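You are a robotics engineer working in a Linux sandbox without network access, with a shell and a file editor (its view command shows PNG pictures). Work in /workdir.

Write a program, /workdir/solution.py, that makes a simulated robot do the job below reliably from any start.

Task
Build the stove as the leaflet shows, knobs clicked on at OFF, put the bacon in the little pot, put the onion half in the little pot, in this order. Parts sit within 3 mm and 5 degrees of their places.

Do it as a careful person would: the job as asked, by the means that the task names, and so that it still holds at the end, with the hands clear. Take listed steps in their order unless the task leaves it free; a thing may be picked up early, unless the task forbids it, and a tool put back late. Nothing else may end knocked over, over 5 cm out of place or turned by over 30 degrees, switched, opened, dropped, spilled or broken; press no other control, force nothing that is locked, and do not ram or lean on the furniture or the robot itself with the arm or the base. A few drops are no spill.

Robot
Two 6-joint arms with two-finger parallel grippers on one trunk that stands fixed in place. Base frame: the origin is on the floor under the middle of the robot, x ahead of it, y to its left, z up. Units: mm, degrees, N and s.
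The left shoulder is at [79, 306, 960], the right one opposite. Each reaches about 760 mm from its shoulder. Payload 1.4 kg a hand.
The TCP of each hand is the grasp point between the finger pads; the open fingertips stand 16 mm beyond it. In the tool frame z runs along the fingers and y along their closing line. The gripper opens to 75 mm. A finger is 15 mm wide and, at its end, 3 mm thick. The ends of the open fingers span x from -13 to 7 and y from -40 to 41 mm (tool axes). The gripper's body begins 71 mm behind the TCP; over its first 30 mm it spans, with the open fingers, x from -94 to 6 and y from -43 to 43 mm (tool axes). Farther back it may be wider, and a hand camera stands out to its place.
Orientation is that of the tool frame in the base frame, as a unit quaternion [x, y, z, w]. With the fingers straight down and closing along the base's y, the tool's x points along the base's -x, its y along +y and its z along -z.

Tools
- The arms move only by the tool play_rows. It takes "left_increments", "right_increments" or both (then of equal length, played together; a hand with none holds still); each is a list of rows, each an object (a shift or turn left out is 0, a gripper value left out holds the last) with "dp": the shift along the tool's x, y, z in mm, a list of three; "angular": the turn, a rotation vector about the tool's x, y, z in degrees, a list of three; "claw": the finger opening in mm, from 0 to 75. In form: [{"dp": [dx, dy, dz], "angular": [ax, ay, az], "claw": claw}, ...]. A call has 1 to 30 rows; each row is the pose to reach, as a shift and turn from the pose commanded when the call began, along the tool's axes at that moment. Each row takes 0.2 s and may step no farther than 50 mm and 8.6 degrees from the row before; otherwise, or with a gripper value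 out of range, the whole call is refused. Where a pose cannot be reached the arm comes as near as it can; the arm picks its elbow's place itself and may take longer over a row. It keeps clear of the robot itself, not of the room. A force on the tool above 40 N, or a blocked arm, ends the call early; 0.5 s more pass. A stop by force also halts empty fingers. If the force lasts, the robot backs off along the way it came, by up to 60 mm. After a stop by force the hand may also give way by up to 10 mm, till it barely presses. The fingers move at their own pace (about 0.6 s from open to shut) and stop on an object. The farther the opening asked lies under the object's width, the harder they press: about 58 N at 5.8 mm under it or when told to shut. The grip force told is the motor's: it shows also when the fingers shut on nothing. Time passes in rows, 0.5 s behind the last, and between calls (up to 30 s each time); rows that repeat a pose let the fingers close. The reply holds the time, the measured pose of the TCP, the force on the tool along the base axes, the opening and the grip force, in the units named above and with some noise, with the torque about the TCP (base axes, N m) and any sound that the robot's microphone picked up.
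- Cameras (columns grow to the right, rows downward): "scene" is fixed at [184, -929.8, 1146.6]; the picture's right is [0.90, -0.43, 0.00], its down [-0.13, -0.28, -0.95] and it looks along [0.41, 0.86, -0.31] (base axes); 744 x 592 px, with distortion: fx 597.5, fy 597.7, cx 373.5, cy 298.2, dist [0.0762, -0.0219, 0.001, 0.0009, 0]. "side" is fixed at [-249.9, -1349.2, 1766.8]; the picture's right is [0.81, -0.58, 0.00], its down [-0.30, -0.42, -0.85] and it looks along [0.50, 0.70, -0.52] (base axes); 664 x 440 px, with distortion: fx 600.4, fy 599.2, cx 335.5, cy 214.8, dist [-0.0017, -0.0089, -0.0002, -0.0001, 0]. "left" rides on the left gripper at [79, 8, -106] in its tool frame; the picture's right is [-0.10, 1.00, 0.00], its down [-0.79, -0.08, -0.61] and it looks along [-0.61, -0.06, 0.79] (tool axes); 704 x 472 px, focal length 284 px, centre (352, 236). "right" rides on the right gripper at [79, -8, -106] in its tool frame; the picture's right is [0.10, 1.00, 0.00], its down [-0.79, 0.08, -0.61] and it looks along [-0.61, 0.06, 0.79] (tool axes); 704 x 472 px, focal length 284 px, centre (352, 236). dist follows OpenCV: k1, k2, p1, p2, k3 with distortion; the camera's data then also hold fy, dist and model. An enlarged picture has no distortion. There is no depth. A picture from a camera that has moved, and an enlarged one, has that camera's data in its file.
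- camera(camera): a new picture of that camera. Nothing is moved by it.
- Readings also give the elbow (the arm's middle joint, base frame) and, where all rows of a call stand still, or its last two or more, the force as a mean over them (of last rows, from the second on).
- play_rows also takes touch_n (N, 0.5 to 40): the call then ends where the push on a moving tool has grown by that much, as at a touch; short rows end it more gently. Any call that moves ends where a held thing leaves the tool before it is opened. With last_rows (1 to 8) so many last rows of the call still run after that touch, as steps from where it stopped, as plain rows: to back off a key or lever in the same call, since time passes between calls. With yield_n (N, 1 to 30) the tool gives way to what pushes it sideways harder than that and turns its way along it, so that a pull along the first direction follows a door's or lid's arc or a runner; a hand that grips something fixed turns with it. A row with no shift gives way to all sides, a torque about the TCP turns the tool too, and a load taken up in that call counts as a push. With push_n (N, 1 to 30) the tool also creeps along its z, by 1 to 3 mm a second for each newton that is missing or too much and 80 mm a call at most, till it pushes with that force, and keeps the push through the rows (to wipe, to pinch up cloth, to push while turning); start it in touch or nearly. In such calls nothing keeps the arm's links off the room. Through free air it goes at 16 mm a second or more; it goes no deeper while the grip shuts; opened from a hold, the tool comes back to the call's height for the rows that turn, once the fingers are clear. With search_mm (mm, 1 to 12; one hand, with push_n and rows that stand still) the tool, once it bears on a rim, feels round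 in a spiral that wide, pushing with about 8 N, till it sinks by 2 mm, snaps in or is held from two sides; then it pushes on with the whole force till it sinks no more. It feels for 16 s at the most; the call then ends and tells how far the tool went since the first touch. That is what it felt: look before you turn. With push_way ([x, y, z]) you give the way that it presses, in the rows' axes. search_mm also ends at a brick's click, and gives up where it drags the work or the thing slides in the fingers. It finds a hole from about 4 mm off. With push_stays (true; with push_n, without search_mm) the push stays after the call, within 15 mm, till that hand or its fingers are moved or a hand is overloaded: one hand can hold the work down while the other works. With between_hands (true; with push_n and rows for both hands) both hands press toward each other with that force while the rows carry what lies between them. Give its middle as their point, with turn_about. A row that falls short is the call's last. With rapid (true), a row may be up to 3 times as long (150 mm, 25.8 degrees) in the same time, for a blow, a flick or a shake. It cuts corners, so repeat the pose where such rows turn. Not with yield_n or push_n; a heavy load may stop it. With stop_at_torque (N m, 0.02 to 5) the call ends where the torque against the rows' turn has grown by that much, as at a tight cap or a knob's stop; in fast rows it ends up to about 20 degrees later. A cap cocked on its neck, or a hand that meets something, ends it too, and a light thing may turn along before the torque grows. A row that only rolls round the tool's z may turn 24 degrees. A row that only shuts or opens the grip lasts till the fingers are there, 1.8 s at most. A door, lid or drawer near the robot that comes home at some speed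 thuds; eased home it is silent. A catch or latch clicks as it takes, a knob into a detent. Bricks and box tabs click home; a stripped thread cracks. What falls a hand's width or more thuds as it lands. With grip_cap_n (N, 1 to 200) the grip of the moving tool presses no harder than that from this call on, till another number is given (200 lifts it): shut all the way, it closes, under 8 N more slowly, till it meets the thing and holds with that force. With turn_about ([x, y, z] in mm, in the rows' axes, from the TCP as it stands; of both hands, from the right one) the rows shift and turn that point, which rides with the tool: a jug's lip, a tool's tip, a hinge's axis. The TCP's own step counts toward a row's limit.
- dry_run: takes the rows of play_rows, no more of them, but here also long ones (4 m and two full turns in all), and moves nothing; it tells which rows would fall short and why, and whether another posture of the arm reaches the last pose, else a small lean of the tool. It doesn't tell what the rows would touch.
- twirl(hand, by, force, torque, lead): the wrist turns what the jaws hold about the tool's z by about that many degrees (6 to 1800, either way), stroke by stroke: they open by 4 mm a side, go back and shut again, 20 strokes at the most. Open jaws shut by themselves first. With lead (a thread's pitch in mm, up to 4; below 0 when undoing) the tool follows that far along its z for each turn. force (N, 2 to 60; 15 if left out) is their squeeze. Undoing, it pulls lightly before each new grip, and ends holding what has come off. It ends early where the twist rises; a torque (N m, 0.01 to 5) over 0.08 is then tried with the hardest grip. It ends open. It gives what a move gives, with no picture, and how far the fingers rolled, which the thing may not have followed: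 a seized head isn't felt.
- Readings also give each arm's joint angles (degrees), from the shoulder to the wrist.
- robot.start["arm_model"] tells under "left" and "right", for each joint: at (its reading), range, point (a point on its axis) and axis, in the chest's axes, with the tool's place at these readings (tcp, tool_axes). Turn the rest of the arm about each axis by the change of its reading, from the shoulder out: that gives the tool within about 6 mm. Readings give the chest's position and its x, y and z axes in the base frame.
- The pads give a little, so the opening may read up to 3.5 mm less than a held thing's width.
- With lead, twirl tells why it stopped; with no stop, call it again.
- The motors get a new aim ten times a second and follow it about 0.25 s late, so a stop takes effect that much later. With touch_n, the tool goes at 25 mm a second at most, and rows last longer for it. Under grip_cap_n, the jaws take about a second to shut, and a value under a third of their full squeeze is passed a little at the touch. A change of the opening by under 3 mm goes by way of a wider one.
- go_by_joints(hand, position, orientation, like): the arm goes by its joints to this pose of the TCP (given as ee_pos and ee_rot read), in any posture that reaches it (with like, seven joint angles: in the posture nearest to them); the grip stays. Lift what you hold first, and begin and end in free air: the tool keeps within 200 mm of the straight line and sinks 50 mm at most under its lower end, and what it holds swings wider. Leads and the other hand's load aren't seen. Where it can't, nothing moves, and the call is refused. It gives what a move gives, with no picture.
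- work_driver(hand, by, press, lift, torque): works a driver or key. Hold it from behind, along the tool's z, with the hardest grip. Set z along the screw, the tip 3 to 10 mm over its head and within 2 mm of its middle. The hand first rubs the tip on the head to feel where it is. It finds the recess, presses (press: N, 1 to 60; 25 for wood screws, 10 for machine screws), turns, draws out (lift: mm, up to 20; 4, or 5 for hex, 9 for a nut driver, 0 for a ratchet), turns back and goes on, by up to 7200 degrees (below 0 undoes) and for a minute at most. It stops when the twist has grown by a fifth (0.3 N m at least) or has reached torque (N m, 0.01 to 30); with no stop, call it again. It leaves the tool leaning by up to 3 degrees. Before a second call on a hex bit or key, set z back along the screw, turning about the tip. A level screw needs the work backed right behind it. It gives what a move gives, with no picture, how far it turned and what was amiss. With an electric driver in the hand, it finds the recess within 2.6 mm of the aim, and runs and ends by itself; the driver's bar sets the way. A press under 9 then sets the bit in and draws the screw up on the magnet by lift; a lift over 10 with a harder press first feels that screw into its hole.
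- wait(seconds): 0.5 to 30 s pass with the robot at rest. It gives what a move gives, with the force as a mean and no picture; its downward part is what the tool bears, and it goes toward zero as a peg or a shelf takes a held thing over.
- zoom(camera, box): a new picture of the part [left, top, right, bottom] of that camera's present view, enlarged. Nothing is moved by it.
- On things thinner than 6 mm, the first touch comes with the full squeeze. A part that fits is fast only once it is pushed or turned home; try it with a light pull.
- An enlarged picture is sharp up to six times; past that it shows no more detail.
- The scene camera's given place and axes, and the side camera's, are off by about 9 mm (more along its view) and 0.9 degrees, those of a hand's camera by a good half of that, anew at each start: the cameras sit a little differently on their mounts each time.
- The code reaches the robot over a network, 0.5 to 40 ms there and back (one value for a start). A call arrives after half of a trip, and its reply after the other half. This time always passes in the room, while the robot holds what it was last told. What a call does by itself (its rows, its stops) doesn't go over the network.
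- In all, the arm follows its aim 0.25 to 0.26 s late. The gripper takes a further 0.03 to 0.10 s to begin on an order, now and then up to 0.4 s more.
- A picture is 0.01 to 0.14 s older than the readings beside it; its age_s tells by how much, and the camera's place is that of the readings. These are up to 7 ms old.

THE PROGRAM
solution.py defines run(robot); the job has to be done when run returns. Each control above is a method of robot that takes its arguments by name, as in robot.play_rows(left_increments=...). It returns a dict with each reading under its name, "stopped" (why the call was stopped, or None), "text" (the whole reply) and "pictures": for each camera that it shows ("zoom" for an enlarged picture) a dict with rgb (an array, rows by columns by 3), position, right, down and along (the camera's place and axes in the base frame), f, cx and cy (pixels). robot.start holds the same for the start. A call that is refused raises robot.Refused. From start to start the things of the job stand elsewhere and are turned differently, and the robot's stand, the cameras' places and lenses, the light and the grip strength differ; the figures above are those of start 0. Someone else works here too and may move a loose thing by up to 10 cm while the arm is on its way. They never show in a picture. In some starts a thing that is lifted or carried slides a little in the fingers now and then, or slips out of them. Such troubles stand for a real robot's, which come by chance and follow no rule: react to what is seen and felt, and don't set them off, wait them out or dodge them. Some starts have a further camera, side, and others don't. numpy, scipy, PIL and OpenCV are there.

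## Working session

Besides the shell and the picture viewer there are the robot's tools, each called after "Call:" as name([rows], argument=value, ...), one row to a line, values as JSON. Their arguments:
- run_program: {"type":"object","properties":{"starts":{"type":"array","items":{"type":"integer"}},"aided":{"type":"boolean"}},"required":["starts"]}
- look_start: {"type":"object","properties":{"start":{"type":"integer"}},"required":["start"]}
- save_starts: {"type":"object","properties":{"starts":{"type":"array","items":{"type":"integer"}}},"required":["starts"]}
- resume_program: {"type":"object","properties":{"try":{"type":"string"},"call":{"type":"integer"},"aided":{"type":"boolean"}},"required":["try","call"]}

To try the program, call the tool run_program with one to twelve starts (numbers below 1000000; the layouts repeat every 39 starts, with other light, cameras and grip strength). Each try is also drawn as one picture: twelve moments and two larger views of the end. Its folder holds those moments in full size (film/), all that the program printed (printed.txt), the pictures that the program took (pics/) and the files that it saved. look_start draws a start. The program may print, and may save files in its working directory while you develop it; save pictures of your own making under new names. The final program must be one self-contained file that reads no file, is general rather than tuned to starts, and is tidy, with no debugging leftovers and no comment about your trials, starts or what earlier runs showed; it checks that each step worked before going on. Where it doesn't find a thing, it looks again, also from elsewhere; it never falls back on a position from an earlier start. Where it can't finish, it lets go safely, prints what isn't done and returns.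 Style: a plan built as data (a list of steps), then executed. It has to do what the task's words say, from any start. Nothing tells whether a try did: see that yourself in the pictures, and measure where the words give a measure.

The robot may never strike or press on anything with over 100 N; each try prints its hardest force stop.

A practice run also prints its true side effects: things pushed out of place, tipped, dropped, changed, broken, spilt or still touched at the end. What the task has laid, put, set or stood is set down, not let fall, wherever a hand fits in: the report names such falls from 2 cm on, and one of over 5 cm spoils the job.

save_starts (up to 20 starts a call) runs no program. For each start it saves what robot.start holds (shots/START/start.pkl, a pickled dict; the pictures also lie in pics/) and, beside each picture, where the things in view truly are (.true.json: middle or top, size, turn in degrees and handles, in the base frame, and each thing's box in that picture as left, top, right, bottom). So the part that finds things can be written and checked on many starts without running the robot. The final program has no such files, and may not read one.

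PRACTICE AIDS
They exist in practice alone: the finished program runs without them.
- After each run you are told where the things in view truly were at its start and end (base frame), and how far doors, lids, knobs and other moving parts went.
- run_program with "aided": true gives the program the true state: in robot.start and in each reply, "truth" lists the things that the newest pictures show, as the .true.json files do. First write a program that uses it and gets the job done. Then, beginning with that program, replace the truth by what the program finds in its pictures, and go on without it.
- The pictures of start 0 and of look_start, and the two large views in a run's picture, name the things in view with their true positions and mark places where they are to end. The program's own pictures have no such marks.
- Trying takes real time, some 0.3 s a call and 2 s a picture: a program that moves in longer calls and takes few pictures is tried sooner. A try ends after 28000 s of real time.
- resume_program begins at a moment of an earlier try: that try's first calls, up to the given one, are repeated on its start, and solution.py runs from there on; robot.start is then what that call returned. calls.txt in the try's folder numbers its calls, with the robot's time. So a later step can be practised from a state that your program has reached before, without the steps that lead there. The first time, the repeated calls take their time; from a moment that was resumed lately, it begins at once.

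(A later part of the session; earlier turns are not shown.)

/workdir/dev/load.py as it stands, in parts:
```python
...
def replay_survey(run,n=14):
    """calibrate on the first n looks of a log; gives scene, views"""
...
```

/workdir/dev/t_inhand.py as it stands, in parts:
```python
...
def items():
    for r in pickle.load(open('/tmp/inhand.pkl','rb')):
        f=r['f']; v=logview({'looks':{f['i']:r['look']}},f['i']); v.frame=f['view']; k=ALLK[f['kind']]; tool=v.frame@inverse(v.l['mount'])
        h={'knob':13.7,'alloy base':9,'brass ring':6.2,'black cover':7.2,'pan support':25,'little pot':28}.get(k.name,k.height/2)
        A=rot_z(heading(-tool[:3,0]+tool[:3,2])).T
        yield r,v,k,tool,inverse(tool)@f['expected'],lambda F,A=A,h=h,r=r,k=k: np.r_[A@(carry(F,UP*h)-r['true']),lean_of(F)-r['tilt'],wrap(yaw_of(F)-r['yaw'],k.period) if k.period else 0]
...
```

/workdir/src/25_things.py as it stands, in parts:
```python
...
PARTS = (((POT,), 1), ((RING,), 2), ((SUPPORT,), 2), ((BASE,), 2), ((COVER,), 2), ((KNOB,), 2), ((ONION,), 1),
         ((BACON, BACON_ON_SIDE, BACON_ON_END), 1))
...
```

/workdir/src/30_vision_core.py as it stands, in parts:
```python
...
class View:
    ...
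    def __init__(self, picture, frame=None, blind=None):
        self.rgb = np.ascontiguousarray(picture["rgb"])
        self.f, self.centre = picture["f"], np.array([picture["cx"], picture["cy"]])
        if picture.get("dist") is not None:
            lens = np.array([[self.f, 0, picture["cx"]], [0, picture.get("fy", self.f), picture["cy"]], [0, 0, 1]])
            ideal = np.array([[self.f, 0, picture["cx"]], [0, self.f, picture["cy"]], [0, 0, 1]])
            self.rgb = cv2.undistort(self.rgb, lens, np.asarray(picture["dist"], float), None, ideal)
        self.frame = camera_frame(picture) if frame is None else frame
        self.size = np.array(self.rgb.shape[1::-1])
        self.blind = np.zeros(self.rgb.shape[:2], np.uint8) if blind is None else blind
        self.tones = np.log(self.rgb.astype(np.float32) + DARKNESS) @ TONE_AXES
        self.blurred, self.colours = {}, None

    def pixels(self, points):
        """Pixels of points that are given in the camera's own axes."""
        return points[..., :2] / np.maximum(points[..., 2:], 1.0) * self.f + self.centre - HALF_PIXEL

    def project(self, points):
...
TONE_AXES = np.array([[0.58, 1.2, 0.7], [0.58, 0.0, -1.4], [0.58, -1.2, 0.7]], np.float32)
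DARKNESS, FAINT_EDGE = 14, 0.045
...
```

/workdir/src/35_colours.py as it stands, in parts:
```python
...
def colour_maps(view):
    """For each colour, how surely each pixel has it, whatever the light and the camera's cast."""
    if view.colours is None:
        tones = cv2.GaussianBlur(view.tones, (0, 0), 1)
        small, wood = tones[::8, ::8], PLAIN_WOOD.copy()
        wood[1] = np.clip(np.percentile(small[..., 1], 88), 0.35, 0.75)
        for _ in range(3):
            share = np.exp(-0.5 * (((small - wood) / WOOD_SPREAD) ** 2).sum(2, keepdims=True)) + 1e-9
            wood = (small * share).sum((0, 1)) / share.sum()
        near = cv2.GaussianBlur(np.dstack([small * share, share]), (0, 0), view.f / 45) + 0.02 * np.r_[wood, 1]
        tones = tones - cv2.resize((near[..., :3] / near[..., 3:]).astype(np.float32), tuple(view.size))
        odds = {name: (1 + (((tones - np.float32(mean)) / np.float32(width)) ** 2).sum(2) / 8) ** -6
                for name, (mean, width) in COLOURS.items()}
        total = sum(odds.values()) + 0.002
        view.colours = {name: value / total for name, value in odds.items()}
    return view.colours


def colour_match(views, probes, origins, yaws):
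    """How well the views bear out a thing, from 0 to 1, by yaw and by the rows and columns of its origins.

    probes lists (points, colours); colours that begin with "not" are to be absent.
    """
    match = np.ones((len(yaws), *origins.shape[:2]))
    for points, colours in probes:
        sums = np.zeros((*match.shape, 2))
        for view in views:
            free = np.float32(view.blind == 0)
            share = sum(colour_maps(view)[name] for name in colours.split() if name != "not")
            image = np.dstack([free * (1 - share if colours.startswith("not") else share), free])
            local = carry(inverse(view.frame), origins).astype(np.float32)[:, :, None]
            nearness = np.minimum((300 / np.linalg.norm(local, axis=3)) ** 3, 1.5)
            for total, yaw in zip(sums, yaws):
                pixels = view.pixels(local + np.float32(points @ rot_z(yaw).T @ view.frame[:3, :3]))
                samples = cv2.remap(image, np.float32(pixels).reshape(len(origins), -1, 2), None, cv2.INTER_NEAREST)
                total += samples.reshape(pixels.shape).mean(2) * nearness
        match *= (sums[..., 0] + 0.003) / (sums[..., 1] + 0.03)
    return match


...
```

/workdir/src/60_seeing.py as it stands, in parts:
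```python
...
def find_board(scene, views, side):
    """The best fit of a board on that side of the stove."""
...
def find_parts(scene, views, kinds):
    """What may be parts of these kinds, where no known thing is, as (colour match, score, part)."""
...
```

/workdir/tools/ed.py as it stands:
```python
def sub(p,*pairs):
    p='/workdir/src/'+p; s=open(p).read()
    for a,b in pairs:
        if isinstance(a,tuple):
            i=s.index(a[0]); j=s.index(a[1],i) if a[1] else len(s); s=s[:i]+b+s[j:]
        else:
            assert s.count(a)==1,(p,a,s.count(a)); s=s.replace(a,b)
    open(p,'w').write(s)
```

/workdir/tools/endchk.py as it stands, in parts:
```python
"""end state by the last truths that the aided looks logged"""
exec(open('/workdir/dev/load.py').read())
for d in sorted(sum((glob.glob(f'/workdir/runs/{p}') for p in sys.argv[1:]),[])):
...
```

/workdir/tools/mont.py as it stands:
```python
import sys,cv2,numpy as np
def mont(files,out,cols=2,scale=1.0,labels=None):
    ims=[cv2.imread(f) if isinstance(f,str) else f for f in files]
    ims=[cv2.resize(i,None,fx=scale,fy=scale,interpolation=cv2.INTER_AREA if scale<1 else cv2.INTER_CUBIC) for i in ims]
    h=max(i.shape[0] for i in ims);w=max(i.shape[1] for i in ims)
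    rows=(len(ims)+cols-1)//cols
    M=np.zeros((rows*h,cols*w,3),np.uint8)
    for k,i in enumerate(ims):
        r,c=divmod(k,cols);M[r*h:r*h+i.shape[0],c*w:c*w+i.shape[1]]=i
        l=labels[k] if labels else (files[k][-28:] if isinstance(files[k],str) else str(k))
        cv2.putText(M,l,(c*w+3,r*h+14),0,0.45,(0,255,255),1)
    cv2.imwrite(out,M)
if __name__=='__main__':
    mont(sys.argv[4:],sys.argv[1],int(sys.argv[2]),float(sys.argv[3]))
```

```bash
cd /workdir; export OMP_NUM_THREADS=1 OPENBLAS_NUM_THREADS=1; cat > dev/t_mem.py <<'E'
import resource
def rss(): return resource.getrusage(resource.RUSAGE_SELF).ru_maxrss/1024
exec(open('/workdir/dev/load.py').read())
print('imports',rss())
t=time.time()
sc,V=replay_survey('031_start20'); print('survey',rss(),time.time()-t)
def size(v): return dict(tones=(v.tones.dtype.name,v.tones.nbytes>>20),bl={k:a.nbytes>>20 for k,a in v.blurred.items()},col=None if v.colours is None else [(a.dtype.name,a.nbytes>>10) for a in v.colours.values()][:1])
sc.boards=[find_board(sc,V,s).frame for s in (1,-1)]; print('boards',rss(),time.time()-t)
for kinds,_ in PARTS:
    f=find_parts(sc,V,kinds); print(kinds[0].name,rss(),time.time()-t,[(round(m,3),round(s,3)) for m,s,_ in f])
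for v in V: print(size(v))
E
python dev/t_mem.py; cat src/50_arm.py
```

```text
imports 88.4765625
survey 313.6796875 5.234861373901367
boards 313.6796875 8.558251857757568
little pot 451.14453125 13.381452322006226 [(np.float64(0.388), np.float64(0.479)), (np.float64(0.129), np.float64(0.099)), (np.float64(0.112), np.float64(0.1)), (np.float64(0.111), np.float64(0.075))]
brass ring 451.14453125 14.489079475402832 [(np.float64(0.967), np.float64(0.589)), (np.float64(0.875), np.float64(0.64)), (np.float64(0.317), np.float64(0.234)), (np.float64(0.295), np.float64(0.116)), (np.float64(0.294), np.float64(0.172))]
pan support 451.14453125 19.587437629699707 [(np.float64(0.709), np.float64(0.597)), (np.float64(0.591), np.float64(0.683)), (np.float64(0.24), np.float64(0.074)), (np.float64(0.225), np.float64(0.093)), (np.float64(0.213), np.float64(0.157))]
alloy base 451.14453125 20.729714393615723 [(np.float64(0.851), np.float64(0.652)), (np.float64(0.838), np.float64(0.594)), (np.float64(0.407), np.float64(0.087)), (np.float64(0.38), np.float64(0.089)), (np.float64(0.379), np.float64(0.058))]
black cover 451.14453125 21.70222496986389 [(np.float64(0.943), np.float64(0.785)), (np.float64(0.938), np.float64(0.735)), (np.float64(0.871), np.float64(0.584)), (np.float64(0.848), np.float64(0.595)), (np.float64(0.429), np.float64(0.098))]
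knob 451.14453125 25.03630518913269 [(np.float64(0.939), np.float64(0.554)), (np.float64(0.86), np.float64(0.535)), (np.float64(0.63), np.float64(0.127)), (np.float64(0.597), np.float64(0.157)), (np.float64(0.595), np.float64(0.219))]
onion half 451.14453125 25.873592853546143 [(np.float64(0.891), np.float64(0.565)), (np.float64(0.804), np.float64(0.291)), (np.float64(0.798), np.float64(0.267)), (np.float64(0.422), np.float64(0.075))]
bacon 451.14453125 32.67510676383972 [(np.float64(0.938), np.float64(0.23)), (np.float64(0.913), np.float64(0.354)), (np.float64(0.899), np.float64(0.282)), (np.float64(0.871), np.float64(0.235))]
{'tones': ('float32', 3), 'bl': {0.5: 3}, 'col': [('float32', 1298)]}
{'tones': ('float32', 3), 'bl': {0.5: 3}, 'col': [('float32', 1298)]}
{'tones': ('float32', 3), 'bl': {0.5: 3}, 'col': [('float32', 1298)]}
{'tones': ('float32', 3), 'bl': {0.5: 3}, 'col': [('float32', 1298)]}
{'tones': ('float32', 3), 'bl': {0.5: 3}, 'col': [('float32', 1298)]}
{'tones': ('float32', 3), 'bl': {0.5: 3}, 'col': [('float32', 1298)]}
{'tones': ('float32', 3), 'bl': {0.5: 3}, 'col': [('float32', 1298)]}
{'tones': ('float32', 3), 'bl': {0.5: 3}, 'col': [('float32', 1298)]}
{'tones': ('float32', 3), 'bl': {0.5: 3}, 'col': [('float32', 1298)]}
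{'tones': ('float32', 3), 'bl': {0.5: 3}, 'col': [('float32', 1298)]}
{'tones': ('float32', 3), 'bl': {0.5: 3}, 'col': [('float32', 1298)]}
{'tones': ('float32', 3), 'bl': {0.5: 3}, 'col': [('float32', 1298)]}
{'tones': ('float32', 3), 'bl': {0.5: 3}, 'col': [('float32', 1298)]}
{'tones': ('float32', 3), 'bl': {0.5: 3}, 'col': [('float32', 1298)]}
# ---------------------------------------------------------------- where the arms truly are

class Calibration:
    """A Kalman filter for the stove's place and for all that the motors' readings leave out.

    Each arm has 24 numbers: joint offsets, its footing, its tool's fitting, and offsets that hold for the
    present posture alone. Every sight of the stove corrects them, and the stove's top defines the level.
    """

    LASTING = [1, 1, 1, 3.5, 2.8, 2.8] + [6, 5, 2, 0.3, 1.0, 0.3] + [0.5, 0.5, 0.5, 0.2, 0.2, 0.15]
    PASSING = np.array([0.07, 0.06, 0.06, 0.1, 0.1, 0.09])
    STOVE_DOUBT = np.array([100.0, 100.0, 10.0, 20.0])

    def __init__(self):
        self.state = np.zeros(52)
        self.covariance = np.diag(np.r_[self.STOVE_DOUBT, np.tile(np.r_[self.LASTING, self.PASSING], 2)] ** 2)

    @staticmethod
    def share(side):
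        return slice(4, 28) if side > 0 else slice(28, 52)

    def errors(self, side):
        return self.state[self.share(side)].reshape(4, 6)

    @property
    def stove(self):
        return pose(rot_z(self.state[3]), self.state[:3])

    def put_stove(self, frame):
        """Forget where the stove stood and start from this pose."""
        self.state[:4] = *frame[:3, 3], yaw_of(frame)
        self.covariance[:4] = self.covariance[:, :4] = 0
        self.covariance[:4, :4] = np.diag(self.STOVE_DOUBT ** 2)

    def moved(self, side, travel):
        kept = 0.95 * math.exp(-travel / 25)
        passing = slice(self.share(side).stop - 6, self.share(side).stop)
        self.state[passing] *= kept
        self.covariance[passing] *= kept
        self.covariance[:, passing] *= kept
        self.covariance[passing, passing] += (1 - kept ** 2) * np.diag(self.PASSING ** 2)

    def sensitivity(self, view):
        """How the stove's pose as the view places it, less its estimate, changes with each number."""
        arm, point = view.arm, self.state[:3]
        joints = view.angles + arm.offsets
        tool, by_joints = arm.pose_of(joints), jacobian(arm.side, joints, point)
        result = np.zeros((6, 52))
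        result[[0, 1, 2, 5], [0, 1, 2, 3]] = -1
        by_footing, by_fitting = lever(np.eye(3), point - shoulder(arm.side)), lever(tool[:3, :3], point - tool[:3, 3])
        result[:, self.share(arm.side)] = np.hstack([by_joints, by_footing, by_fitting, by_joints])
        return result

    def doubt(self, view):
        """Covariance of where the stove will show in the view."""
        rates = self.sensitivity(view)
        return rates @ self.covariance @ rates.T

    def absorb(self, view, fit):
        seen, before = inverse(view.frame) @ fit.frame, self.state.copy()
        for _ in range(3):
            miss, rates = difference(view.arm.place(view).frame @ seen, self.stove), self.sensitivity(view)
            gain = self.covariance @ rates.T @ np.linalg.inv(rates @ self.covariance @ rates.T + 4 * fit.covariance)
            self.state = before - gain @ (miss - rates @ (self.state - before))
        self.covariance -= gain @ rates @ self.covariance
        self.covariance = (self.covariance + self.covariance.T) / 2
        view.arm.place(view)


# ---------------------------------------------------------------- moving an arm

class Trouble(Exception):
    """A step did not go as planned; the arm has to draw back and look again."""


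class Arm:
    """One arm, steered joint by joint so that each joint's friction, play and sag can be made up for."""

    FRICTION, FRICTION_PER_TORQUE = np.array([0.3, 0.24, 0.33, 0.62, 0.67, 0.72]), np.array([0, 0.11, 0.09, 0.3, 0, 0])
    BIAS = np.array([0.0, -0.14, -0.14, -0.04, 0.0, 0.0])
    PLAY = np.array([0.17, 0.05, 0.01, 0.02, 0.08, 0.06])
    SAG = np.array([0.0, 0.06, 0.0, 0.72, 0.68, 0.0])
    GIVE = np.array([0.72, 0.72, 0.72, 5.7, 5.7, 5.7])
    LEAST_STEP = np.array([0.12, 0.35, 0.5, 0.4, 0.3, 0.4])

    def __init__(self, robot, hand, calibration):
        self.robot, self.hand, self.side, self.calibration = robot, hand, SIDES[hand], calibration
        self.held, self.grip, self.heard, self.shunned = None, HOME, "", []
        self.slack, self.trim = np.zeros(6), np.zeros(6)
        self.order = self.motors = backward(self.side, self.reading(robot.start))
        self.width = robot.start[hand + "_width"]
        picture = robot.start["pictures"][hand]
        self.nominal_mount = inverse(self.reading(robot.start)) @ camera_frame(picture)
        self.mount = camera_mount(picture, self.nominal_mount, self.width)

    def reading(self, reply):
        return pose(Rotation.from_quat(reply[self.hand + "_ee_rot"]).as_matrix(), reply[self.hand + "_ee_pos"])

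    def turned_to(self, motors):
        self.slack = np.clip(self.slack - (motors - self.motors), -self.PLAY, self.PLAY)
        self.motors = motors

    @property
    def offsets(self):
        errors = self.calibration.errors(self.side)
        return errors[0] + errors[3]

    def burden(self, joints, push=0.0):
        """Torques from the held part's weight, and from pushing it down with so many newtons."""
        weight = self.held.kind.weight if self.held else 0.0
        return (weight - push) * load_torques(self.side, joints, self.grip[:3, 3])

    @property
    def angles(self):
        return self.motors + self.slack + self.SAG * (weight_torques(self.side, self.motors) + self.burden(self.motors))

    @property
    def joints(self):
        return self.angles + self.offsets

    @property
    def tool(self):
        return self.pose_of(self.joints)

    def ends(self):
        errors, foot = self.calibration.errors(self.side), pose(None, shoulder(self.side))
        return nudged(foot, errors[1]) @ inverse(foot), nudged(HOME, errors[2])

    def pose_of(self, joints):
        footing, fitting = self.ends()
        return footing @ forward(self.side, joints) @ fitting

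    def joints_for(self, tools):
        footing, fitting = self.ends()
        return backward(self.side, inverse(footing) @ tools @ inverse(fitting))

    def spare(self, joints):
        return spare_travel(joints - self.offsets)

    def nearly(self, tool, pivot=None, least_bend=25):
        """Joints for a pose, with the tool leant outward, about itself or a pivot, by as much as it takes to reach."""
        about = shift(*tool[:3, 3] if pivot is None else pivot)
        axis = np.cross(unit((about[:3, 3] - shoulder(self.side)) * [1, 1, 0]), UP)
        angles = np.linspace(0, 35 if pivot is None else 50, 350)
        leans = np.tile(HOME, (len(angles), 1, 1))
        leans[:, :3, :3] = Rotation.from_rotvec(np.outer(angles, axis), True).as_matrix()
        joints = self.joints_for(about @ leans @ inverse(about) @ tool) - self.offsets
        lacking = np.maximum(STRETCHED + least_bend - joints[:, 2], 0) + np.maximum(joints[:, 3] - HIGHEST[3], 0)
        return np.clip(joints[np.argmin(lacking)], LOWEST, HIGHEST) + self.offsets

    def stance(self, azimuth, distance, height, tilt, twist, pivot=None):
        """Joints for an easy pose given from the shoulder, with angles counted away from the other arm.

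        To see a pivot that lies far away, the hand leans about it and backs off till the view is steep enough.
        """
        place = shoulder(self.side) * [1, 1, 0] + rot_z(self.side * azimuth) @ [distance, 0, height]
        tool = pose(pointing(self.side * (azimuth + twist), tilt), place)
        if pivot is None:
            return self.nearly(tool, None, 36)

        def sight(joints):
            return carry(self.pose_of(joints), self.mount[:3, 3]) - pivot

        return min((self.nearly(shift(z=back) @ tool, pivot, 36) for back in range(0, 201, 25)),
                   key=lambda joints: length(sight(joints)) / 900 - unit(sight(joints))[2])

    def straight(self, tool, first, last, way=UP):
        """Joint waypoints on a line from a pose, from one distance along it to another."""
        distances = np.linspace(first, last, 2 + int(abs(last - first) / 15))
        return [self.nearly(shift(*way * distance) @ tool) for distance in distances]

    def aimed(self, point, target):
        """Joints that bring a point of the tool to a target by the shoulder and the wrist alone."""
        joints, used = self.joints, [1, 3, 4]
        for _ in range(3):
            now = carry(self.pose_of(joints), point)
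            joints[used] += np.linalg.solve(jacobian(self.side, joints, now)[:3, used], target - now)
        return joints

    def blend(self, motors, tool):
        """Take in a reading of the joints and one of the tool's pose."""
        rates = jacobian(self.side, motors, tool[:3, 3])
        miss = difference(tool, forward(self.side, motors))
        self.turned_to(motors + np.linalg.solve(rates.T @ rates + np.eye(6), rates.T @ miss))

    def call(self, control, **arguments):
        """Use a control that moves the arm, and take in the readings that it gives."""
        try:
            reply = control(**arguments)
        except self.robot.Refused as refusal:
            raise Trouble(f"the {self.hand} arm cannot move: {refusal}") from refusal
        before = self.motors
        self.blend(np.delete(reply[self.hand + "_joint angles"], 2), self.reading(reply))
        self.calibration.moved(self.side, np.abs(self.motors - before).sum())
        self.width = reply[self.hand + "_width"]
        self.heard += str(reply.get("heard", ""))
        self.reply = reply  #DBG
        return reply

    def anchor(self, motors):
        """Give the arm an order in absolute terms, from which all later rows count."""
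        motors = np.clip(motors, LOWEST, HIGHEST)
        tool = forward(self.side, motors)
        reply = self.call(self.robot.go_by_joints, hand=self.hand, like=np.insert(motors, 2, 0.0).tolist(),
                          position=tool[:3, 3].tolist(),
                          orientation=Rotation.from_matrix(tool[:3, :3]).as_quat().tolist())
        self.order = self.motors if reply["stopped"] else motors

    def rows_between(self, start, end):
        """The joint orders after start up to end, in steps that a row can take."""
        step = difference(forward(self.side, end), forward(self.side, start))
        if length(step[:3]) < 49.5 and length(step[3:]) < 8.5:
            return [end]
        middle = (start + end) / 2
        return self.rows_between(start, middle) + self.rows_between(middle, end)

    def send(self, orders, claw, **options):
        """Send joint orders as the rows of one call; give why it was stopped, if it was."""
        moves = [inverse(forward(self.side, self.order)) @ forward(self.side, order) for order in orders]
        rows = [{"dp": move[:3, 3].tolist(), "angular": turn_of(move[:3, :3]).tolist()} for move in moves]
        if claw is not None:
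            rows[0]["claw"] = float(claw)
        reply = self.call(self.robot.play_rows, **{self.hand + "_increments": rows}, **options)
        debug_play(self, reply)  #DBG
        if fell_short := re.search(r"as far as the arm can: row (\d+)", reply["text"]):
            self.order = [self.order, *orders][int(fell_short[1]) - 1]
            self.anchor(self.order)
            return "out of reach"
        self.order = self.motors if reply["stopped"] else orders[-1]
        return reply["stopped"]

    def play(self, orders, claw=None, endings=None, **options):
        """Play joint orders, one for each row. endings are the rows to add where a call ends on that order.

        An arm that merely rests behind its last order may be called blocked. That drops the order, and with it
        the pull that bears the load, so it is given again at once.
        """
        rows = []
        for order, following, ending in itertools.zip_longest(orders, orders[1:], endings or ()):
            rows += self.rows_between(rows[-1] if rows else self.order, order)
            if following is not None and len(rows) + len(self.rows_between(order, following)) <= 27:
                continue
            rows += ending or []
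            stopped = self.send(rows, claw, **options)
            resting = re.search(rf"row {len(rows)} .*blocked", stopped or "")
            if resting and self.lead_share(rows[-1], self.motors) < 1.25:
                stopped = self.send(rows[-1:], None, rapid=True)
                stopped = None if "blocked" in (stopped or "") else stopped
            if stopped:
                raise Trouble(f"the {self.hand} arm did not get there: {stopped}")
            rows = []

    def lead_share(self, order, motors):
        """How far an order lies ahead of the motors, as a share of the most that the controller takes."""
        ahead = difference(forward(self.side, order), forward(self.side, motors))
        return max(length(ahead[:3]) / 92, length(ahead[3:]) / 13.8)

    def follow(self, path, rest=1, push=0.0, **options):
        """Follow joint angles row by row, each joint ordered ahead by what its load and its friction will take.

        Where that is far ahead, a call ends on an order that only bears the load.
        """
        now, ways, orders, endings = self.joints, np.zeros(6), [], []
        for joints in path + path[-1:] * rest:
            moving = (np.sign(joints - now) * ways > 0) | (np.abs(joints - now) > 0.4 * self.LEAST_STEP)
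            ways, now = np.where(moving, np.sign(joints - now), ways), np.where(moving, joints, now)
            torques = weight_torques(self.side, now) + self.burden(now)
            motors = now - self.offsets - self.SAG * torques + np.where(ways, ways * self.PLAY, -self.slack)
            lead = self.BIAS + self.trim - self.GIVE * self.burden(now, push)
            bearing = motors + lead / max(1.0, self.lead_share(motors + lead, motors))
            orders.append(bearing + ways * (self.FRICTION + self.FRICTION_PER_TORQUE * np.abs(torques)))
            endings.append([orders[-1], orders[-1], bearing] * int(self.lead_share(orders[-1], motors) > 0.6))
        self.play(orders, endings=endings, **options)
        self.slack = np.where(ways, -ways * self.PLAY, self.slack)
        self.calibration.moved(self.side, np.abs(np.diff(path, axis=0)).sum())
        debug_follow(self, motors, ways, path, push)  #DBG

    def correct(self, joints):
        """Make a small move in free air; what the joints stay behind is added to the next orders."""
        asked = np.abs(joints - self.joints) > 0.4 * self.LEAST_STEP
        self.follow([joints])
        behind = np.clip((joints - self.joints) * asked, -2, 2)
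        self.trim = self.trim + 0.8 * (behind - np.clip(behind, -0.12, 0.12))

    def timed(self, waypoints, pace):
        """Rows along joint waypoints at pace mm a row, starting and ending gently.

        The nearer the elbow is to its stretch, the slower it has to turn, or it swings past its reading.
        """
        dense = np.vstack([np.linspace(a, b, 2 + int(np.abs(b - a).max() / 3), endpoint=False)
                           for a, b in zip(waypoints, waypoints[1:])] + [waypoints[-1]])
        tools = [forward(self.side, joints) for joints in dense]
        steps = np.array([difference(a, b) for a, b in zip(tools[1:], tools)])
        steps = np.maximum(np.linalg.norm(steps[:, :3], axis=1), 5.8 * np.linalg.norm(steps[:, 3:], axis=1))
        for_elbow = np.abs(np.diff(300 / np.maximum(dense[:, 2] - STRETCHED, 8)))
        rows = np.r_[0, np.cumsum(np.maximum(steps / pace, for_elbow) + 1e-6)]
        speeds = np.arange(math.ceil(rows[-1] + 1.5)) + 0.5
        speeds = np.minimum(np.minimum(speeds, speeds[::-1]) / 1.8, 1)
        marks = np.cumsum(speeds) / speeds.sum() * rows[-1]
        marks = np.r_[marks, np.full(3 * (dense[-1, 2] < 40), rows[-1])]
        return list(np.stack([np.interp(marks, rows, column) for column in dense.T], 1))

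    def glide(self, *legs, **options):
        """Move along legs, each given as (joint waypoints, pace)."""
        path = [self.joints]
        for waypoints, pace in legs:
            path += self.timed([path[-1], *waypoints], pace)
        self.follow(path[1:], **options)

    def place(self, view):
        view.frame = self.pose_of(view.angles + self.offsets) @ self.mount
        return view

    def look(self, at=None, size=None):
        """A picture from the hand: all of its view, or size mm round a point."""
        if size is None:
            reply = self.robot.camera(camera=self.hand)
        else:
            lens = self.robot.start["pictures"][self.hand]
            whole = np.array(lens["rgb"].shape[1::-1])
            local = carry(inverse(self.tool @ self.mount), at)
            half = whole / 2 * np.clip(lens["f"] * size / max(local[2], 1.0) / whole[1], 1 / 6, 1)
            middle = np.clip(local[:2] / max(local[2], 1.0) * lens["f"] + whole / 2, half, whole - half)
            box = np.r_[middle - half, middle + half].round().astype(int).tolist()
            reply = self.robot.zoom(camera=self.hand, box=box)
        picture = reply["pictures"][self.hand if size is None else "zoom"]
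        self.blend(self.motors, camera_frame(picture) @ inverse(self.nominal_mount))
        view = View(picture)
        view.arm, view.angles = self, self.angles
        view.blind = gripper_mask(self.place(view), self.tool, self.width)
        debug_look(self, view, picture, reply)  #DBG
        return view
```

```bash
cd /workdir; grep -n "tones\|\.colours\|colour_maps" src/*.py dev/*.py | grep -v "^dev/t_" ; cp -r src src_032; cd tools; python - <<'E'
from ed import sub
sub('30_vision_core.py',
('''        self.tones = np.log(self.rgb.astype(np.float32) + DARKNESS) @ TONE_AXES
        self.blurred, self.colours = {}, None
''','''        self.blurred, self.colours = {}, None

    @property
    def tones(self):
        return cv2.transform(cv2.LUT(self.rgb, np.log(np.arange(256, dtype=np.float32) + DARKNESS)), TONE_AXES.T)
'''))
sub('35_colours.py',
('''"""For each colour, how surely each pixel has it, whatever the light and the camera's cast."""''',
 '''"""For each colour, how surely each pixel has it (0 to 255), whatever the light and the camera's cast."""'''),
('''{name: value / total for name, value in odds.items()}''','''{name: np.uint8(255 * value / total + 0.5) for name, value in odds.items()}'''),
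('''share = sum(colour_maps(view)[name] for name in colours.split() if name != "not")''',
 '''share = sum(colour_maps(view)[name] / np.float32(255) for name in colours.split() if name != "not")'''))
E
cd ..; export OMP_NUM_THREADS=1 OPENBLAS_NUM_THREADS=1; python dev/t_mem.py | sed 's/np.float64//g' | head -12
```

```text
src/30_vision_core.py:16:        self.tones = np.log(self.rgb.astype(np.float32) + DARKNESS) @ TONE_AXES
src/30_vision_core.py:17:        self.blurred, self.colours = {}, None
src/30_vision_core.py:146:def edge_field(tones):
src/30_vision_core.py:148:    gx, gy = (cv2.Sobel(cv2.GaussianBlur(tones, (0, 0), 0.6), cv2.CV_32F, *d, scale=0.25) for d in ((1, 0), (0, 1)))
src/30_vision_core.py:160:    field = edge_field(cv2.resize(view.tones, tuple(size), interpolation=cv2.INTER_AREA)) * seen[..., None]
src/35_colours.py:18:def colour_maps(view):
src/35_colours.py:20:    if view.colours is None:
src/35_colours.py:21:        tones = cv2.GaussianBlur(view.tones, (0, 0), 1)
src/35_colours.py:22:        small, wood = tones[::8, ::8], PLAIN_WOOD.copy()
src/35_colours.py:28:        tones = tones - cv2.resize((near[..., :3] / near[..., 3:]).astype(np.float32), tuple(view.size))
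src/35_colours.py:29:        odds = {name: (1 + (((tones - np.float32(mean)) / np.float32(width)) ** 2).sum(2) / 8) ** -6
src/35_colours.py:32:        view.colours = {name: value / total for name, value in odds.items()}
src/35_colours.py:33:    return view.colours
src/35_colours.py:46:            share = sum(colour_maps(view)[name] for name in colours.split() if name != "not")
src/35_colours.py:74:        tones = cv2.GaussianBlur(view.tones, (0, 0), 1)
src/35_colours.py:75:        field = edge_field(cv2.remap(tones, np.float32(pixels), None, cv2.INTER_LINEAR))
src/60_seeing.py:165:    for match, frame in likely_places(colour_match(views, kinds[0].colours, origins, [0]), origins, [0], 16):
imports 88.66796875
survey 227.1796875 5.397013902664185
boards 227.1796875 8.617330312728882
little pot 292.33203125 13.261559963226318 [((0.388), (0.479)), ((0.129), (0.099)), ((0.112), (0.1)), ((0.111), (0.075))]
brass ring 292.33203125 14.380797863006592 [((0.967), (0.589)), ((0.875), (0.64)), ((0.317), (0.234)), ((0.295), (0.116)), ((0.294), (0.172))]
pan support 292.33203125 18.85572075843811 [((0.709), (0.597)), ((0.591), (0.683)), ((0.24), (0.074)), ((0.225), (0.093)), ((0.213), (0.157))]
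alloy base 292.33203125 19.872285842895508 [((0.851), (0.652)), ((0.839), (0.594)), ((0.407), (0.087)), ((0.38), (0.089)), ((0.379), (0.058))]
black cover 292.33203125 20.73215365409851 [((0.944), (0.785)), ((0.939), (0.735)), ((0.872), (0.584)), ((0.849), (0.595)), ((0.429), (0.098))]
knob 292.33203125 23.56957745552063 [((0.939), (0.554)), ((0.86), (0.535)), ((0.631), (0.127)), ((0.597), (0.157)), ((0.595), (0.219))]
onion half 292.33203125 24.391040563583374 [((0.892), (0.565)), ((0.805), (0.291)), ((0.798), (0.267)), ((0.422), (0.075))]
bacon 292.33203125 30.921577215194702 [((0.938), (0.23)), ((0.913), (0.354)), ((0.9), (0.282)), ((0.872), (0.235))]
{'tones': ('float32', 3), 'bl': {0.5: 3}, 'col': [('uint8', 324)]}
```

```bash
cd /workdir; cat src/70_planning.py src/45_gripper.py; sed -n 60,168p src/25_things.py
```

```text
# ---------------------------------------------------------------- choosing holds and routes

HOVER, FINGER_GAP = 50.0, 4.0
RELAY_COST, UNSAFE_COST = 9.0, 70.0

# Heights above the pot's floor at which food may be let go where the hand does not fit in, with their costs.
DROPS, LONGEST_FALL = ((4, 0), (9, 1), (14, 3), (18, 7), (25, 26), (32, 32), (39, 40)), 42

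# A place for a part: its pose on the stove, the turns that are as good, how high above it the part meets its
# guide, and its cost.
Goal = namedtuple("Goal", "seat turns entry cost")

# One carry. hold is the tool's pose on the part, landing the part's pose on the stove when it is set down.
Leg = namedtuple("Leg", "cost arm hold width landing entry final")


def crowding(blocks, tools, width):
    """The cost of each tool pose from how near the hand comes to obstacles."""
    free = gaps(blocks, tools, hand_points(width), enough=10.0)
    return (1.5 * np.maximum(3 - free, 0) ** 2 + (10 - free) / 10).sum(0)


def opening(blocks, tool, width):
    """How far to open the fingers round a part, so that they have room on both their sides."""
    least = crowding(blocks, tool[None], width + 2 * FINGER_GAP)
    for gap in (10.0, 8.0, 6.0, 5.0):
        if crowding(blocks, tool[None], width + 3 * gap) < least + 1:
            return min(width + 2 * gap, OPEN)
    return width + 2 * FINGER_GAP


def way_in(tools):
    """The steepest direction along the pads, from which the fingers come down round a part."""
    return unit(UP - tools[..., :3, 1] * tools[..., 2:3, 1])


def posture_costs(arm, tools):
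    """The cost of each tool pose from how awkward it is for the arm; endless if out of reach."""
    joints, raised = arm.joints_for(tools), arm.joints_for(shift(z=0.6 * HOVER) @ tools)
    elbow, sway, roll = (joints[..., k] - arm.offsets[k] for k in (2, 4, 5))
    costs = (np.maximum(62 - elbow, elbow - 130).clip(0) / 14) ** 2 + ((sway - 90) / 30) ** 2 + (roll / 70) ** 2
    for failed in arm.shunned:
        near = np.linalg.norm(tools[:, :3, 3] - failed[:3, 3], axis=1) < 30
        costs += 8 * near * np.exp(6 * ((tools[:, :3, :3] * failed[:3, :3]).sum((1, 2)) - 3))
    lacking = np.maximum(4 - arm.spare(joints), 1 - arm.spare(raised)).clip(0)
    return np.where(lacking < 4, costs + 5 * lacking, np.inf)


def hold_costs(arms, kind, frame, turns, blocks):
    """The cost of each hold on a part that stands at frame and is turned, by turn, arm, azimuth and variant."""
    tools, allowed = frame @ kind.holds.poses, np.isfinite(kind.holds.costs)
    wanted = np.any([np.roll(allowed, angle // AZIMUTHS.step, 0) for angle in turns], 0)
    costs = np.full((len(arms), *wanted.shape), np.inf)
    costs[:, wanted] = [posture_costs(arm, tools[wanted]) for arm in arms]
    for width in np.unique(kind.holds.widths) if blocks else ():
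        chosen = (costs.min(0) < 25) & (kind.holds.widths == width)
        near, opened = tools[chosen], width + 2 * FINGER_GAP
        near[:, :3, 3] += 30 * way_in(near)
        costs[:, chosen] += np.maximum(crowding(blocks, tools[chosen], opened), crowding(ROBOT_BLOCKS, near, opened))
        costs[:, ~chosen & (kind.holds.widths == width)] = np.inf
    return np.array([np.roll(costs, -angle // AZIMUTHS.step, 1) for angle in turns])


def leant(kind, place, lean):
    """The pose of a part that touches down at a place with its top leant towards the robot."""
    rotation = rot_y(-lean)
    height = kind.radius * rotation[2, 0] + kind.height / 2 * rotation[2, 2]
    return pose(rotation, place + height * UP) @ shift(z=-kind.height / 2)


def plan_leg(scene, arms, thing, goals, inertia):
    """The next carry on a part's cheapest way to one of its goals.

    Where no hand can take it there in one hold, it is first set down where it can be taken anew.
    inertia is the cost of a hold that lies far from where its arm is now.
    """
    kind, blocks = thing.kind, scene.blocks(thing)
    take = hold_costs(arms, kind, thing.frame, [0], blocks)[0] + kind.holds.costs
    take += [inertia * np.minimum(np.abs(arm.joints_for(thing.frame @ kind.holds.poses) - arm.joints).sum(-1) / 90, 1)
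             for arm in arms]

    def cheapest(costs, goal, final):
        which, arm, azimuth, variant = np.unravel_index(np.argmin(costs), costs.shape)
        return Leg(costs.min(), arms[arm], kind.holds.poses[azimuth, variant], kind.holds.widths[variant],
                   goal.seat @ pose(rot_z(goal.turns[which])), goal.entry, final)

    legs, finish = [], np.full_like(take, np.inf)
    for goal in sorted(goals, key=lambda goal: goal.cost):
        if goal.cost < finish.min() + 4:
            put = 2 * hold_costs(arms, kind, scene.stove @ goal.seat, goal.turns, blocks) + goal.cost
            legs.append(cheapest(take + put, goal, True))
            finish = np.minimum(finish, put.min(0) + kind.holds.costs)

    def relay(spot, lean, obstacles):
        seat, turns = leant(kind, spot, lean), range(0, 360 if lean else kind.period or 360, 10)
        there = hold_costs(arms, kind, shift(*spot), turns, obstacles)
        onward = (there + finish).min((1, 2, 3), keepdims=True) + RELAY_COST + lean
        there = hold_costs(arms, kind, seat, turns, obstacles) if lean else there
        return cheapest(take + there + onward, Goal(inverse(scene.stove) @ seat, turns, 0.0, 0.0), False)

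    for lean in (0, 20):
        if min(leg.cost for leg in legs) > take.min() + finish.min() + RELAY_COST + lean:
            bounds = sorted(((relay(spot, lean, []).cost, *spot) for spot in scene.free_spots(thing)))
            for bound, *spot in bounds[:25]:
                if bound + 2 < min(leg.cost for leg in legs):
                    legs.append(relay(np.array(spot), lean, blocks))
    return min(legs, key=lambda leg: leg.cost)


def goals_in_pot(scene, kind):
    """Places in the pot for a piece of food, with room left for another; low, level and far ones cost least."""
    floor = carry(scene.stove @ scene.pot.frame, POT_FLOOR * UP)
    inside = [(other, frame[:3, 3]) for other, frame in scene.things(*scene.loose) if other.name in FOOD]
    places = np.vstack([circle(POT_FLOOR_RADIUS - kind.radius - 4, 0), circle(19, 0)[:12 * bool(inside)]])
    goals = []
    for place, (drop, fall_cost), lean in itertools.product(places, DROPS, (0, 18, 36)):
        touch = max((other.radius + kind.radius + 1 - length((there - floor - place)[:2]) for other, there in inside),
                    default=0)
        cost = max(touch, 0) ** 2 / 2 if inside else 1 - place[0] / length(place)
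        seat = inverse(scene.stove) @ leant(kind, floor + place + drop * UP, lean)
        fall = carry(seat, UP * kind.height / 2)[2] - kind.height / 2 - scene.pot.frame[2, 3] - POT_FLOOR
        if fall < LONGEST_FALL:
            goals.append(Goal(seat, ALL_ROUND, POT.height - POT_FLOOR - drop, cost + fall_cost + lean / 2.5))
    return goals


def goals_of(scene, step, kind):
    if step.seat is None:
        return goals_in_pot(scene, kind)
    return [Goal(step.seat, range(0, 360, kind.period or 10), step.entry, 0.0)]


# ---------------------------------------------------------------- the gripper

# A finger's corners in the tool frame, with y counted from its pad.
FINGER_FRONT = np.array([(6, 0, 14.1), (6, 2.6, 14.1), (5.6, 7.6, -11.9), (6.6, 23.5, -52.9)])
FINGER_BACK = np.array([(-6.8, 0, 14.1), (-43.5, 1.7, -28.2), (-95, 0, -53)])
OPEN = 75.0


def on_finger(points, width, side):
    return (np.asarray(points, float) + [0, width / 2, 0]) * [1, side, 1]


def finger_edges(width):
    """The edges of both fingers that the hand's camera sees."""
    shape, facing = Shape(1.5), (1, 0, -1)
    for side in (-1, 1):
        corners = on_finger(np.vstack([FINGER_BACK[1::-1], FINGER_FRONT]), width, side)
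        for i in range(5):
            shape.line(corners[i], corners[i + 1], facing, facing, spacing=0.7 if i == 2 else None)
    return shape


def gripper_mask(view, tool, width):
    """The pixels that the hand itself covers."""
    hulls = [[(x, y, z) for x, z in ((8, -61), (8, -100), (-95, -72), (-95, -100)) for y in (-62, 62)]]
    for side in (-1, 1):
        waist = [FINGER_FRONT[2], (6, 0, -12), (-30, 0, -12)]
        hulls.append(on_finger([*FINGER_FRONT[:2], FINGER_BACK[0], *waist], width, side))
        hulls.append(on_finger([*waist, FINGER_FRONT[3], (6, 0, -62), (6, 23, -72), *FINGER_BACK[1:], (-95, 0, -62)],
                               width, side))
    mask = np.ones(view.rgb.shape[:2], np.uint8)
    for hull in hulls:
        pixels = np.clip(view.project(carry(tool, hull)), -20000, 20000).astype(np.int32)
        cv2.fillConvexPoly(mask, cv2.convexHull(pixels), 0)
    return (cv2.distanceTransform(mask, cv2.DIST_L2, 3) < view.f / 90 + 1).astype(np.uint8)


def camera_mount(picture, nominal, width):
    """The camera's true pose in the tool frame, from where the open fingers show in its picture."""
    view, fingers = View(picture, nominal), [(finger_edges(width), HOME)]
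    depths = [pose(None, nominal[:3, 2] * depth) for depth in range(-12, 13, 3)]
    fits = [refine([view], fingers, HOME, spread(5, 0.4), reach=1.5, start=frame)
            for _, frame in slide(view, fingers, depths, 14, grain=0.5, keep=4)]
    return inverse(max(fits, key=lambda fit: fit.score).frame) @ nominal


def hand_points(width):
    """Rows of point (tool frame) and padding that stand for the hand with its camera."""
    rows = []
    for side, z in itertools.product((-1, 1), (16, 12, 8, *range(3, -54, -7))):
        thickness = np.interp(-z, -FINGER_FRONT[1:, 2], FINGER_FRONT[1:, 1])
        back = np.interp(-z, (-16, 28, 41, 53), (-6.8, -43.5, -62, -95))
        section = [(x, thickness, z) for x in np.linspace(6, back, 1 + math.ceil((6 - back) / 14))]
        rows += [(*point, 0.0) for point in on_finger([*section, (6, 0, z), (back, 0, z)], width, side)]
    rows += [(x, y, -66, 6) for x in (2, -44, -90) for y in range(-56, 57, 16)]
    rows += [(x, 0, -113, 12) for x in (20, 40, 60)]
    rows += [(87 + x, y, -111 + z, 6) for x, z in ((-16, -2), (16, 2), (2, -16), (-2, 16)) for y in (-19, 0, 19)]
    return np.array(rows + [(-44, 0, z, 40) for z in (-110, -166, -240)] + [(-95, 0, -180, 45)])




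def board_shape():
    (x, y), (thickness, height) = BOARD_HALF, BOARD_WALL
    return Shape(6).box((-x, x), (-y, y), (0, BOARD_HEIGHT)).box((x - thickness, x), (-y, y), (0, height), foot=False)


def knob_kind():
    shape = Shape(1.5).lathe([(0, 0, -1), (15.9, 0, 1), (15.9, 13.3, 0.5), (14.6, 15.7, 0.5), (0, 15.7, -1)])
    shape.box((-4.1, 4.1), (-15.2, 15.2), (13.7, 26.6), radius=1.2, crease=0.2, foot=False)
    pointer = [(-1.5, 2, 26.6), (1.5, 2, 26.6), (1.5, 14.3, 26.6), (-1.5, 14.3, 26.6)]
    for i in range(4):
        shape.line(pointer[i - 1], pointer[i], UP, UP, crease=2, spacing=1)
    return Kind("knob", shape, [Block(HOME, 27, radius=16)], 16, 27, 360, 0.2, FIRM, holds(Way(ALL_ROUND, 32, (4, 7))),
                [(circle(10, 13), "black brown"), (circle(27, 12), "not black")])


def base_kind():
    shape = Shape(2).lathe([(10.5, 0, -1), (29, 0, 0.5), (29, 11.15, 1), (16.35, 11.15, 0.7), (16.35, 16.1, 1),
                            (15, 18.2, 1), (10.5, 18.2, 1)])
    blocks = [Block(HOME, 11, radius=28.5), Block(HOME, 18, radius=16.2)]
    return Kind("alloy base", shape, blocks, 28.5, 18, 0, 0.6, FIRM, holds(Way(ALL_ROUND, 57, (3, 5))),
                [(circle(22, 11), "grey white"), (circle(39, 9), "not grey white")])


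def ring_kind():
    shape = Shape(2).lathe([(17.3, 0, 0.5), (26.1, 0, 0.5), (26.1, 10.5, 0.5), (25.65, 11.25, 0.5), (18.15, 11.25, 1),
                            (17.3, 10.1, 1)])
    return Kind("brass ring", shape, [Block(HOME, 12, radius=25.5)], 25.5, 12, 0, 0.8, FIRM,
                holds(Way(ALL_ROUND, 51, (3, 5))), [(circle(21, 9), "brass"), (circle(36, 8), "not brass")])


def cover_kind():
    shape = Shape(2).lathe([(0, 0, -1), (15, 0, 0), (15, 5.1, -1), (27.8, 5.1, 1), (27.8, 12.5, 0.5), (0, 14, -1)])
    return Kind("black cover", shape, [Block(HOME, 14, radius=28)], 28, 14, 0, 1.0, FIRM,
                holds(Way(ALL_ROUND, 56, (3, 5))), [(circle(21, 12), "black grey"), (circle(39, 10), "not black grey")])


def support_kind():
    shape, blocks = Shape(3).lathe([(56.6, 0, 0), (63.4, 0, 0), (63.4, 6.6, 0.2), (56.6, 6.6, 0.2)]), []
    diagonals = (45, 135, 225, 315)
    for angle in diagonals:
        upright = pose(rot_z(angle) @ rot_x(90))
        shape.prism([(56.9, 6.6), (62.9, 6.6), (62.9, 49.4), (56.9, 49.4)], -3.2, 3.2, upright, 0.5, 0)
        shape.prism([(31.3, 42.5), (57.9, 33.3), (57.9, 49.4), (31.3, 49.4)], -3.2, 3.2, upright, 0.5, 0)
        blocks.append(Block(pose(rot_z(angle)) @ shift(46.4), 50, (15.6, 3.2)))
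    blocks.append(Block(HOME, 7, radius=59.1, wall=3.4))
    return Kind("pan support", shape, blocks, 62.5, 50, 90, 2.0, FIRM,
                holds(Way(diagonals, 6.4, (31,), outward=-53), Way(diagonals, 6.4, (31,), outward=50)),
                [(circle(59, 4, 24), "black brown"), (circle(74, 4), "not black"), (circle(42, 4), "not black")])


def pot_kind():
    shape = Shape(2).lathe([(0, 0, -1), (53.2, 0, 0), (60, 12.6, 0), (60.2, 53.2, -1), (61.2, 53.7, 0), (61.2, 55.7, 0),
                            (60.2, 56.2, 0), (58.4, 55.2, 1.5), (56.7, 4, -1), (0, 4, -1)], spacing=4)
    blocks = [Block(HOME, 58, radius=59, wall=4.5), Block(HOME, POT_FLOOR, radius=59)]
    for angle in (0, 180):
        shape.box((58.6, 77.8), (-17.5, 17.5), (42.6, 50.5), frame=pose(rot_z(angle)), radius=2, crease=0)
        blocks.append(Block(pose(rot_z(angle)) @ shift(69), 50.5, (9, 17.4)))
    off_handles = [azimuth for azimuth in AZIMUTHS if abs(wrap(azimuth, 180)) <= 50]
    return Kind("little pot", shape, blocks, 61, 56, 180, 5.5, FIRM,
                holds(*[Way(off_handles, 3.5, (39,), -3.6, aside, 0.17) for aside in (-59.3, 59.3)], tilts=TILTS[4:]),
                [(circle(46, 54), "cream board grey"), (circle(59, 25, 24), "red")])


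def bacon_kind(lying):
    """The piece of bacon, lying as this rotation turns it."""
    x, y, height = np.abs(lying @ [38, 30, 27])
    shape = Shape(1.5)
    for layer in ((-13.2, 0.0), (0.0, 7.3), (7.3, 13.2)):
        shape.box((-18.6, 18.6), (-14.7, 14.7), layer, frame=pose(lying, UP * height / 2), radius=1.0, crease=0.4)
    tips = (height / 2 - 5, height - 11)
    return Kind("bacon", shape, [Block(HOME, height, (x / 2, y / 2))], math.hypot(x, y) / 2, height,
                180 if lying[2, 2] > 0.5 else 360, 0.3, GENTLE, holds(Way((0, 180), y, tips), Way((90, 270), x, tips)),
                [(circle(10, 22), "brown red black grey"), (circle(36, 14), "not brown red black grey")])


def onion_kind():
    dome = [(22 * math.cos(a), 4.5 + 23.7 * math.sin(a), 0) for a in np.radians(range(0, 90, 12))]
    shape = Shape(2).lathe([(0, 0, -1), (21, 0, 1), *dome, (3.5, 28.2, 1), (0, 28.2, -1)])
    return Kind("onion half", shape, [Block(HOME, 28, radius=22)], 22, 28, 0, 0.3, GENTLE,
                holds(Way(ALL_ROUND, 44, (2.5, 4.5))),
                [(circle(13, 15), "white cream grey"), (circle(33, 12), "not white cream grey")])


STOVE, BOARD = stove_shape(), board_shape()
STOVE_BLOCKS = [Block(HOME, 0, STOVE_HALF)] + [
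    Block(shift(*at), top, radius=radius)
    for places, tiers in ((BURNERS, ((55, 5), (10, 19))), (STEMS, ((8, 3), (4, 16))))
    for at in places for radius, top in tiers]
STOVE_COLOURS = [(rectangle(150, 92, 0), "white grey"), (rectangle(200, 140, 0), "not white")] + [
    (circle(38, 5, 6) + [*at, 0], "not board table") for at in BURNERS]
BOARD_BLOCKS = [Block(HOME, BOARD_HEIGHT, BOARD_HALF),
                Block(shift(BOARD_HALF[0] - BOARD_WALL[0] / 2), BOARD_WALL[1], (BOARD_WALL[0] / 2, BOARD_HALF[1]))]
BOARD_OUTLINE = np.array([(1, 1, 1), (-1, 1, 1), (-1, -1, 1), (1, -1, 1)]) * (*BOARD_HALF, BOARD_HEIGHT)
KNOB, BASE, RING, COVER, SUPPORT, POT, ONION = (
    make() for make in (knob_kind, base_kind, ring_kind, cover_kind, support_kind, pot_kind, onion_kind))
BACON, BACON_ON_SIDE, BACON_ON_END = (bacon_kind(lying) for lying in (np.eye(3), rot_x(90), rot_y(90)))
FOOD = (BACON.name, ONION.name)

# The parts on the table, each with its ways of lying and its number, the easiest to tell first.
PARTS = (((POT,), 1), ((RING,), 2), ((SUPPORT,), 2), ((BASE,), 2), ((COVER,), 2), ((KNOB,), 2), ((ONION,), 1),
         ((BACON, BACON_ON_SIDE, BACON_ON_END), 1))


def ways_of_lying(kind):
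    return next(kinds for kinds, _ in PARTS if kinds[0].name == kind.name)
```

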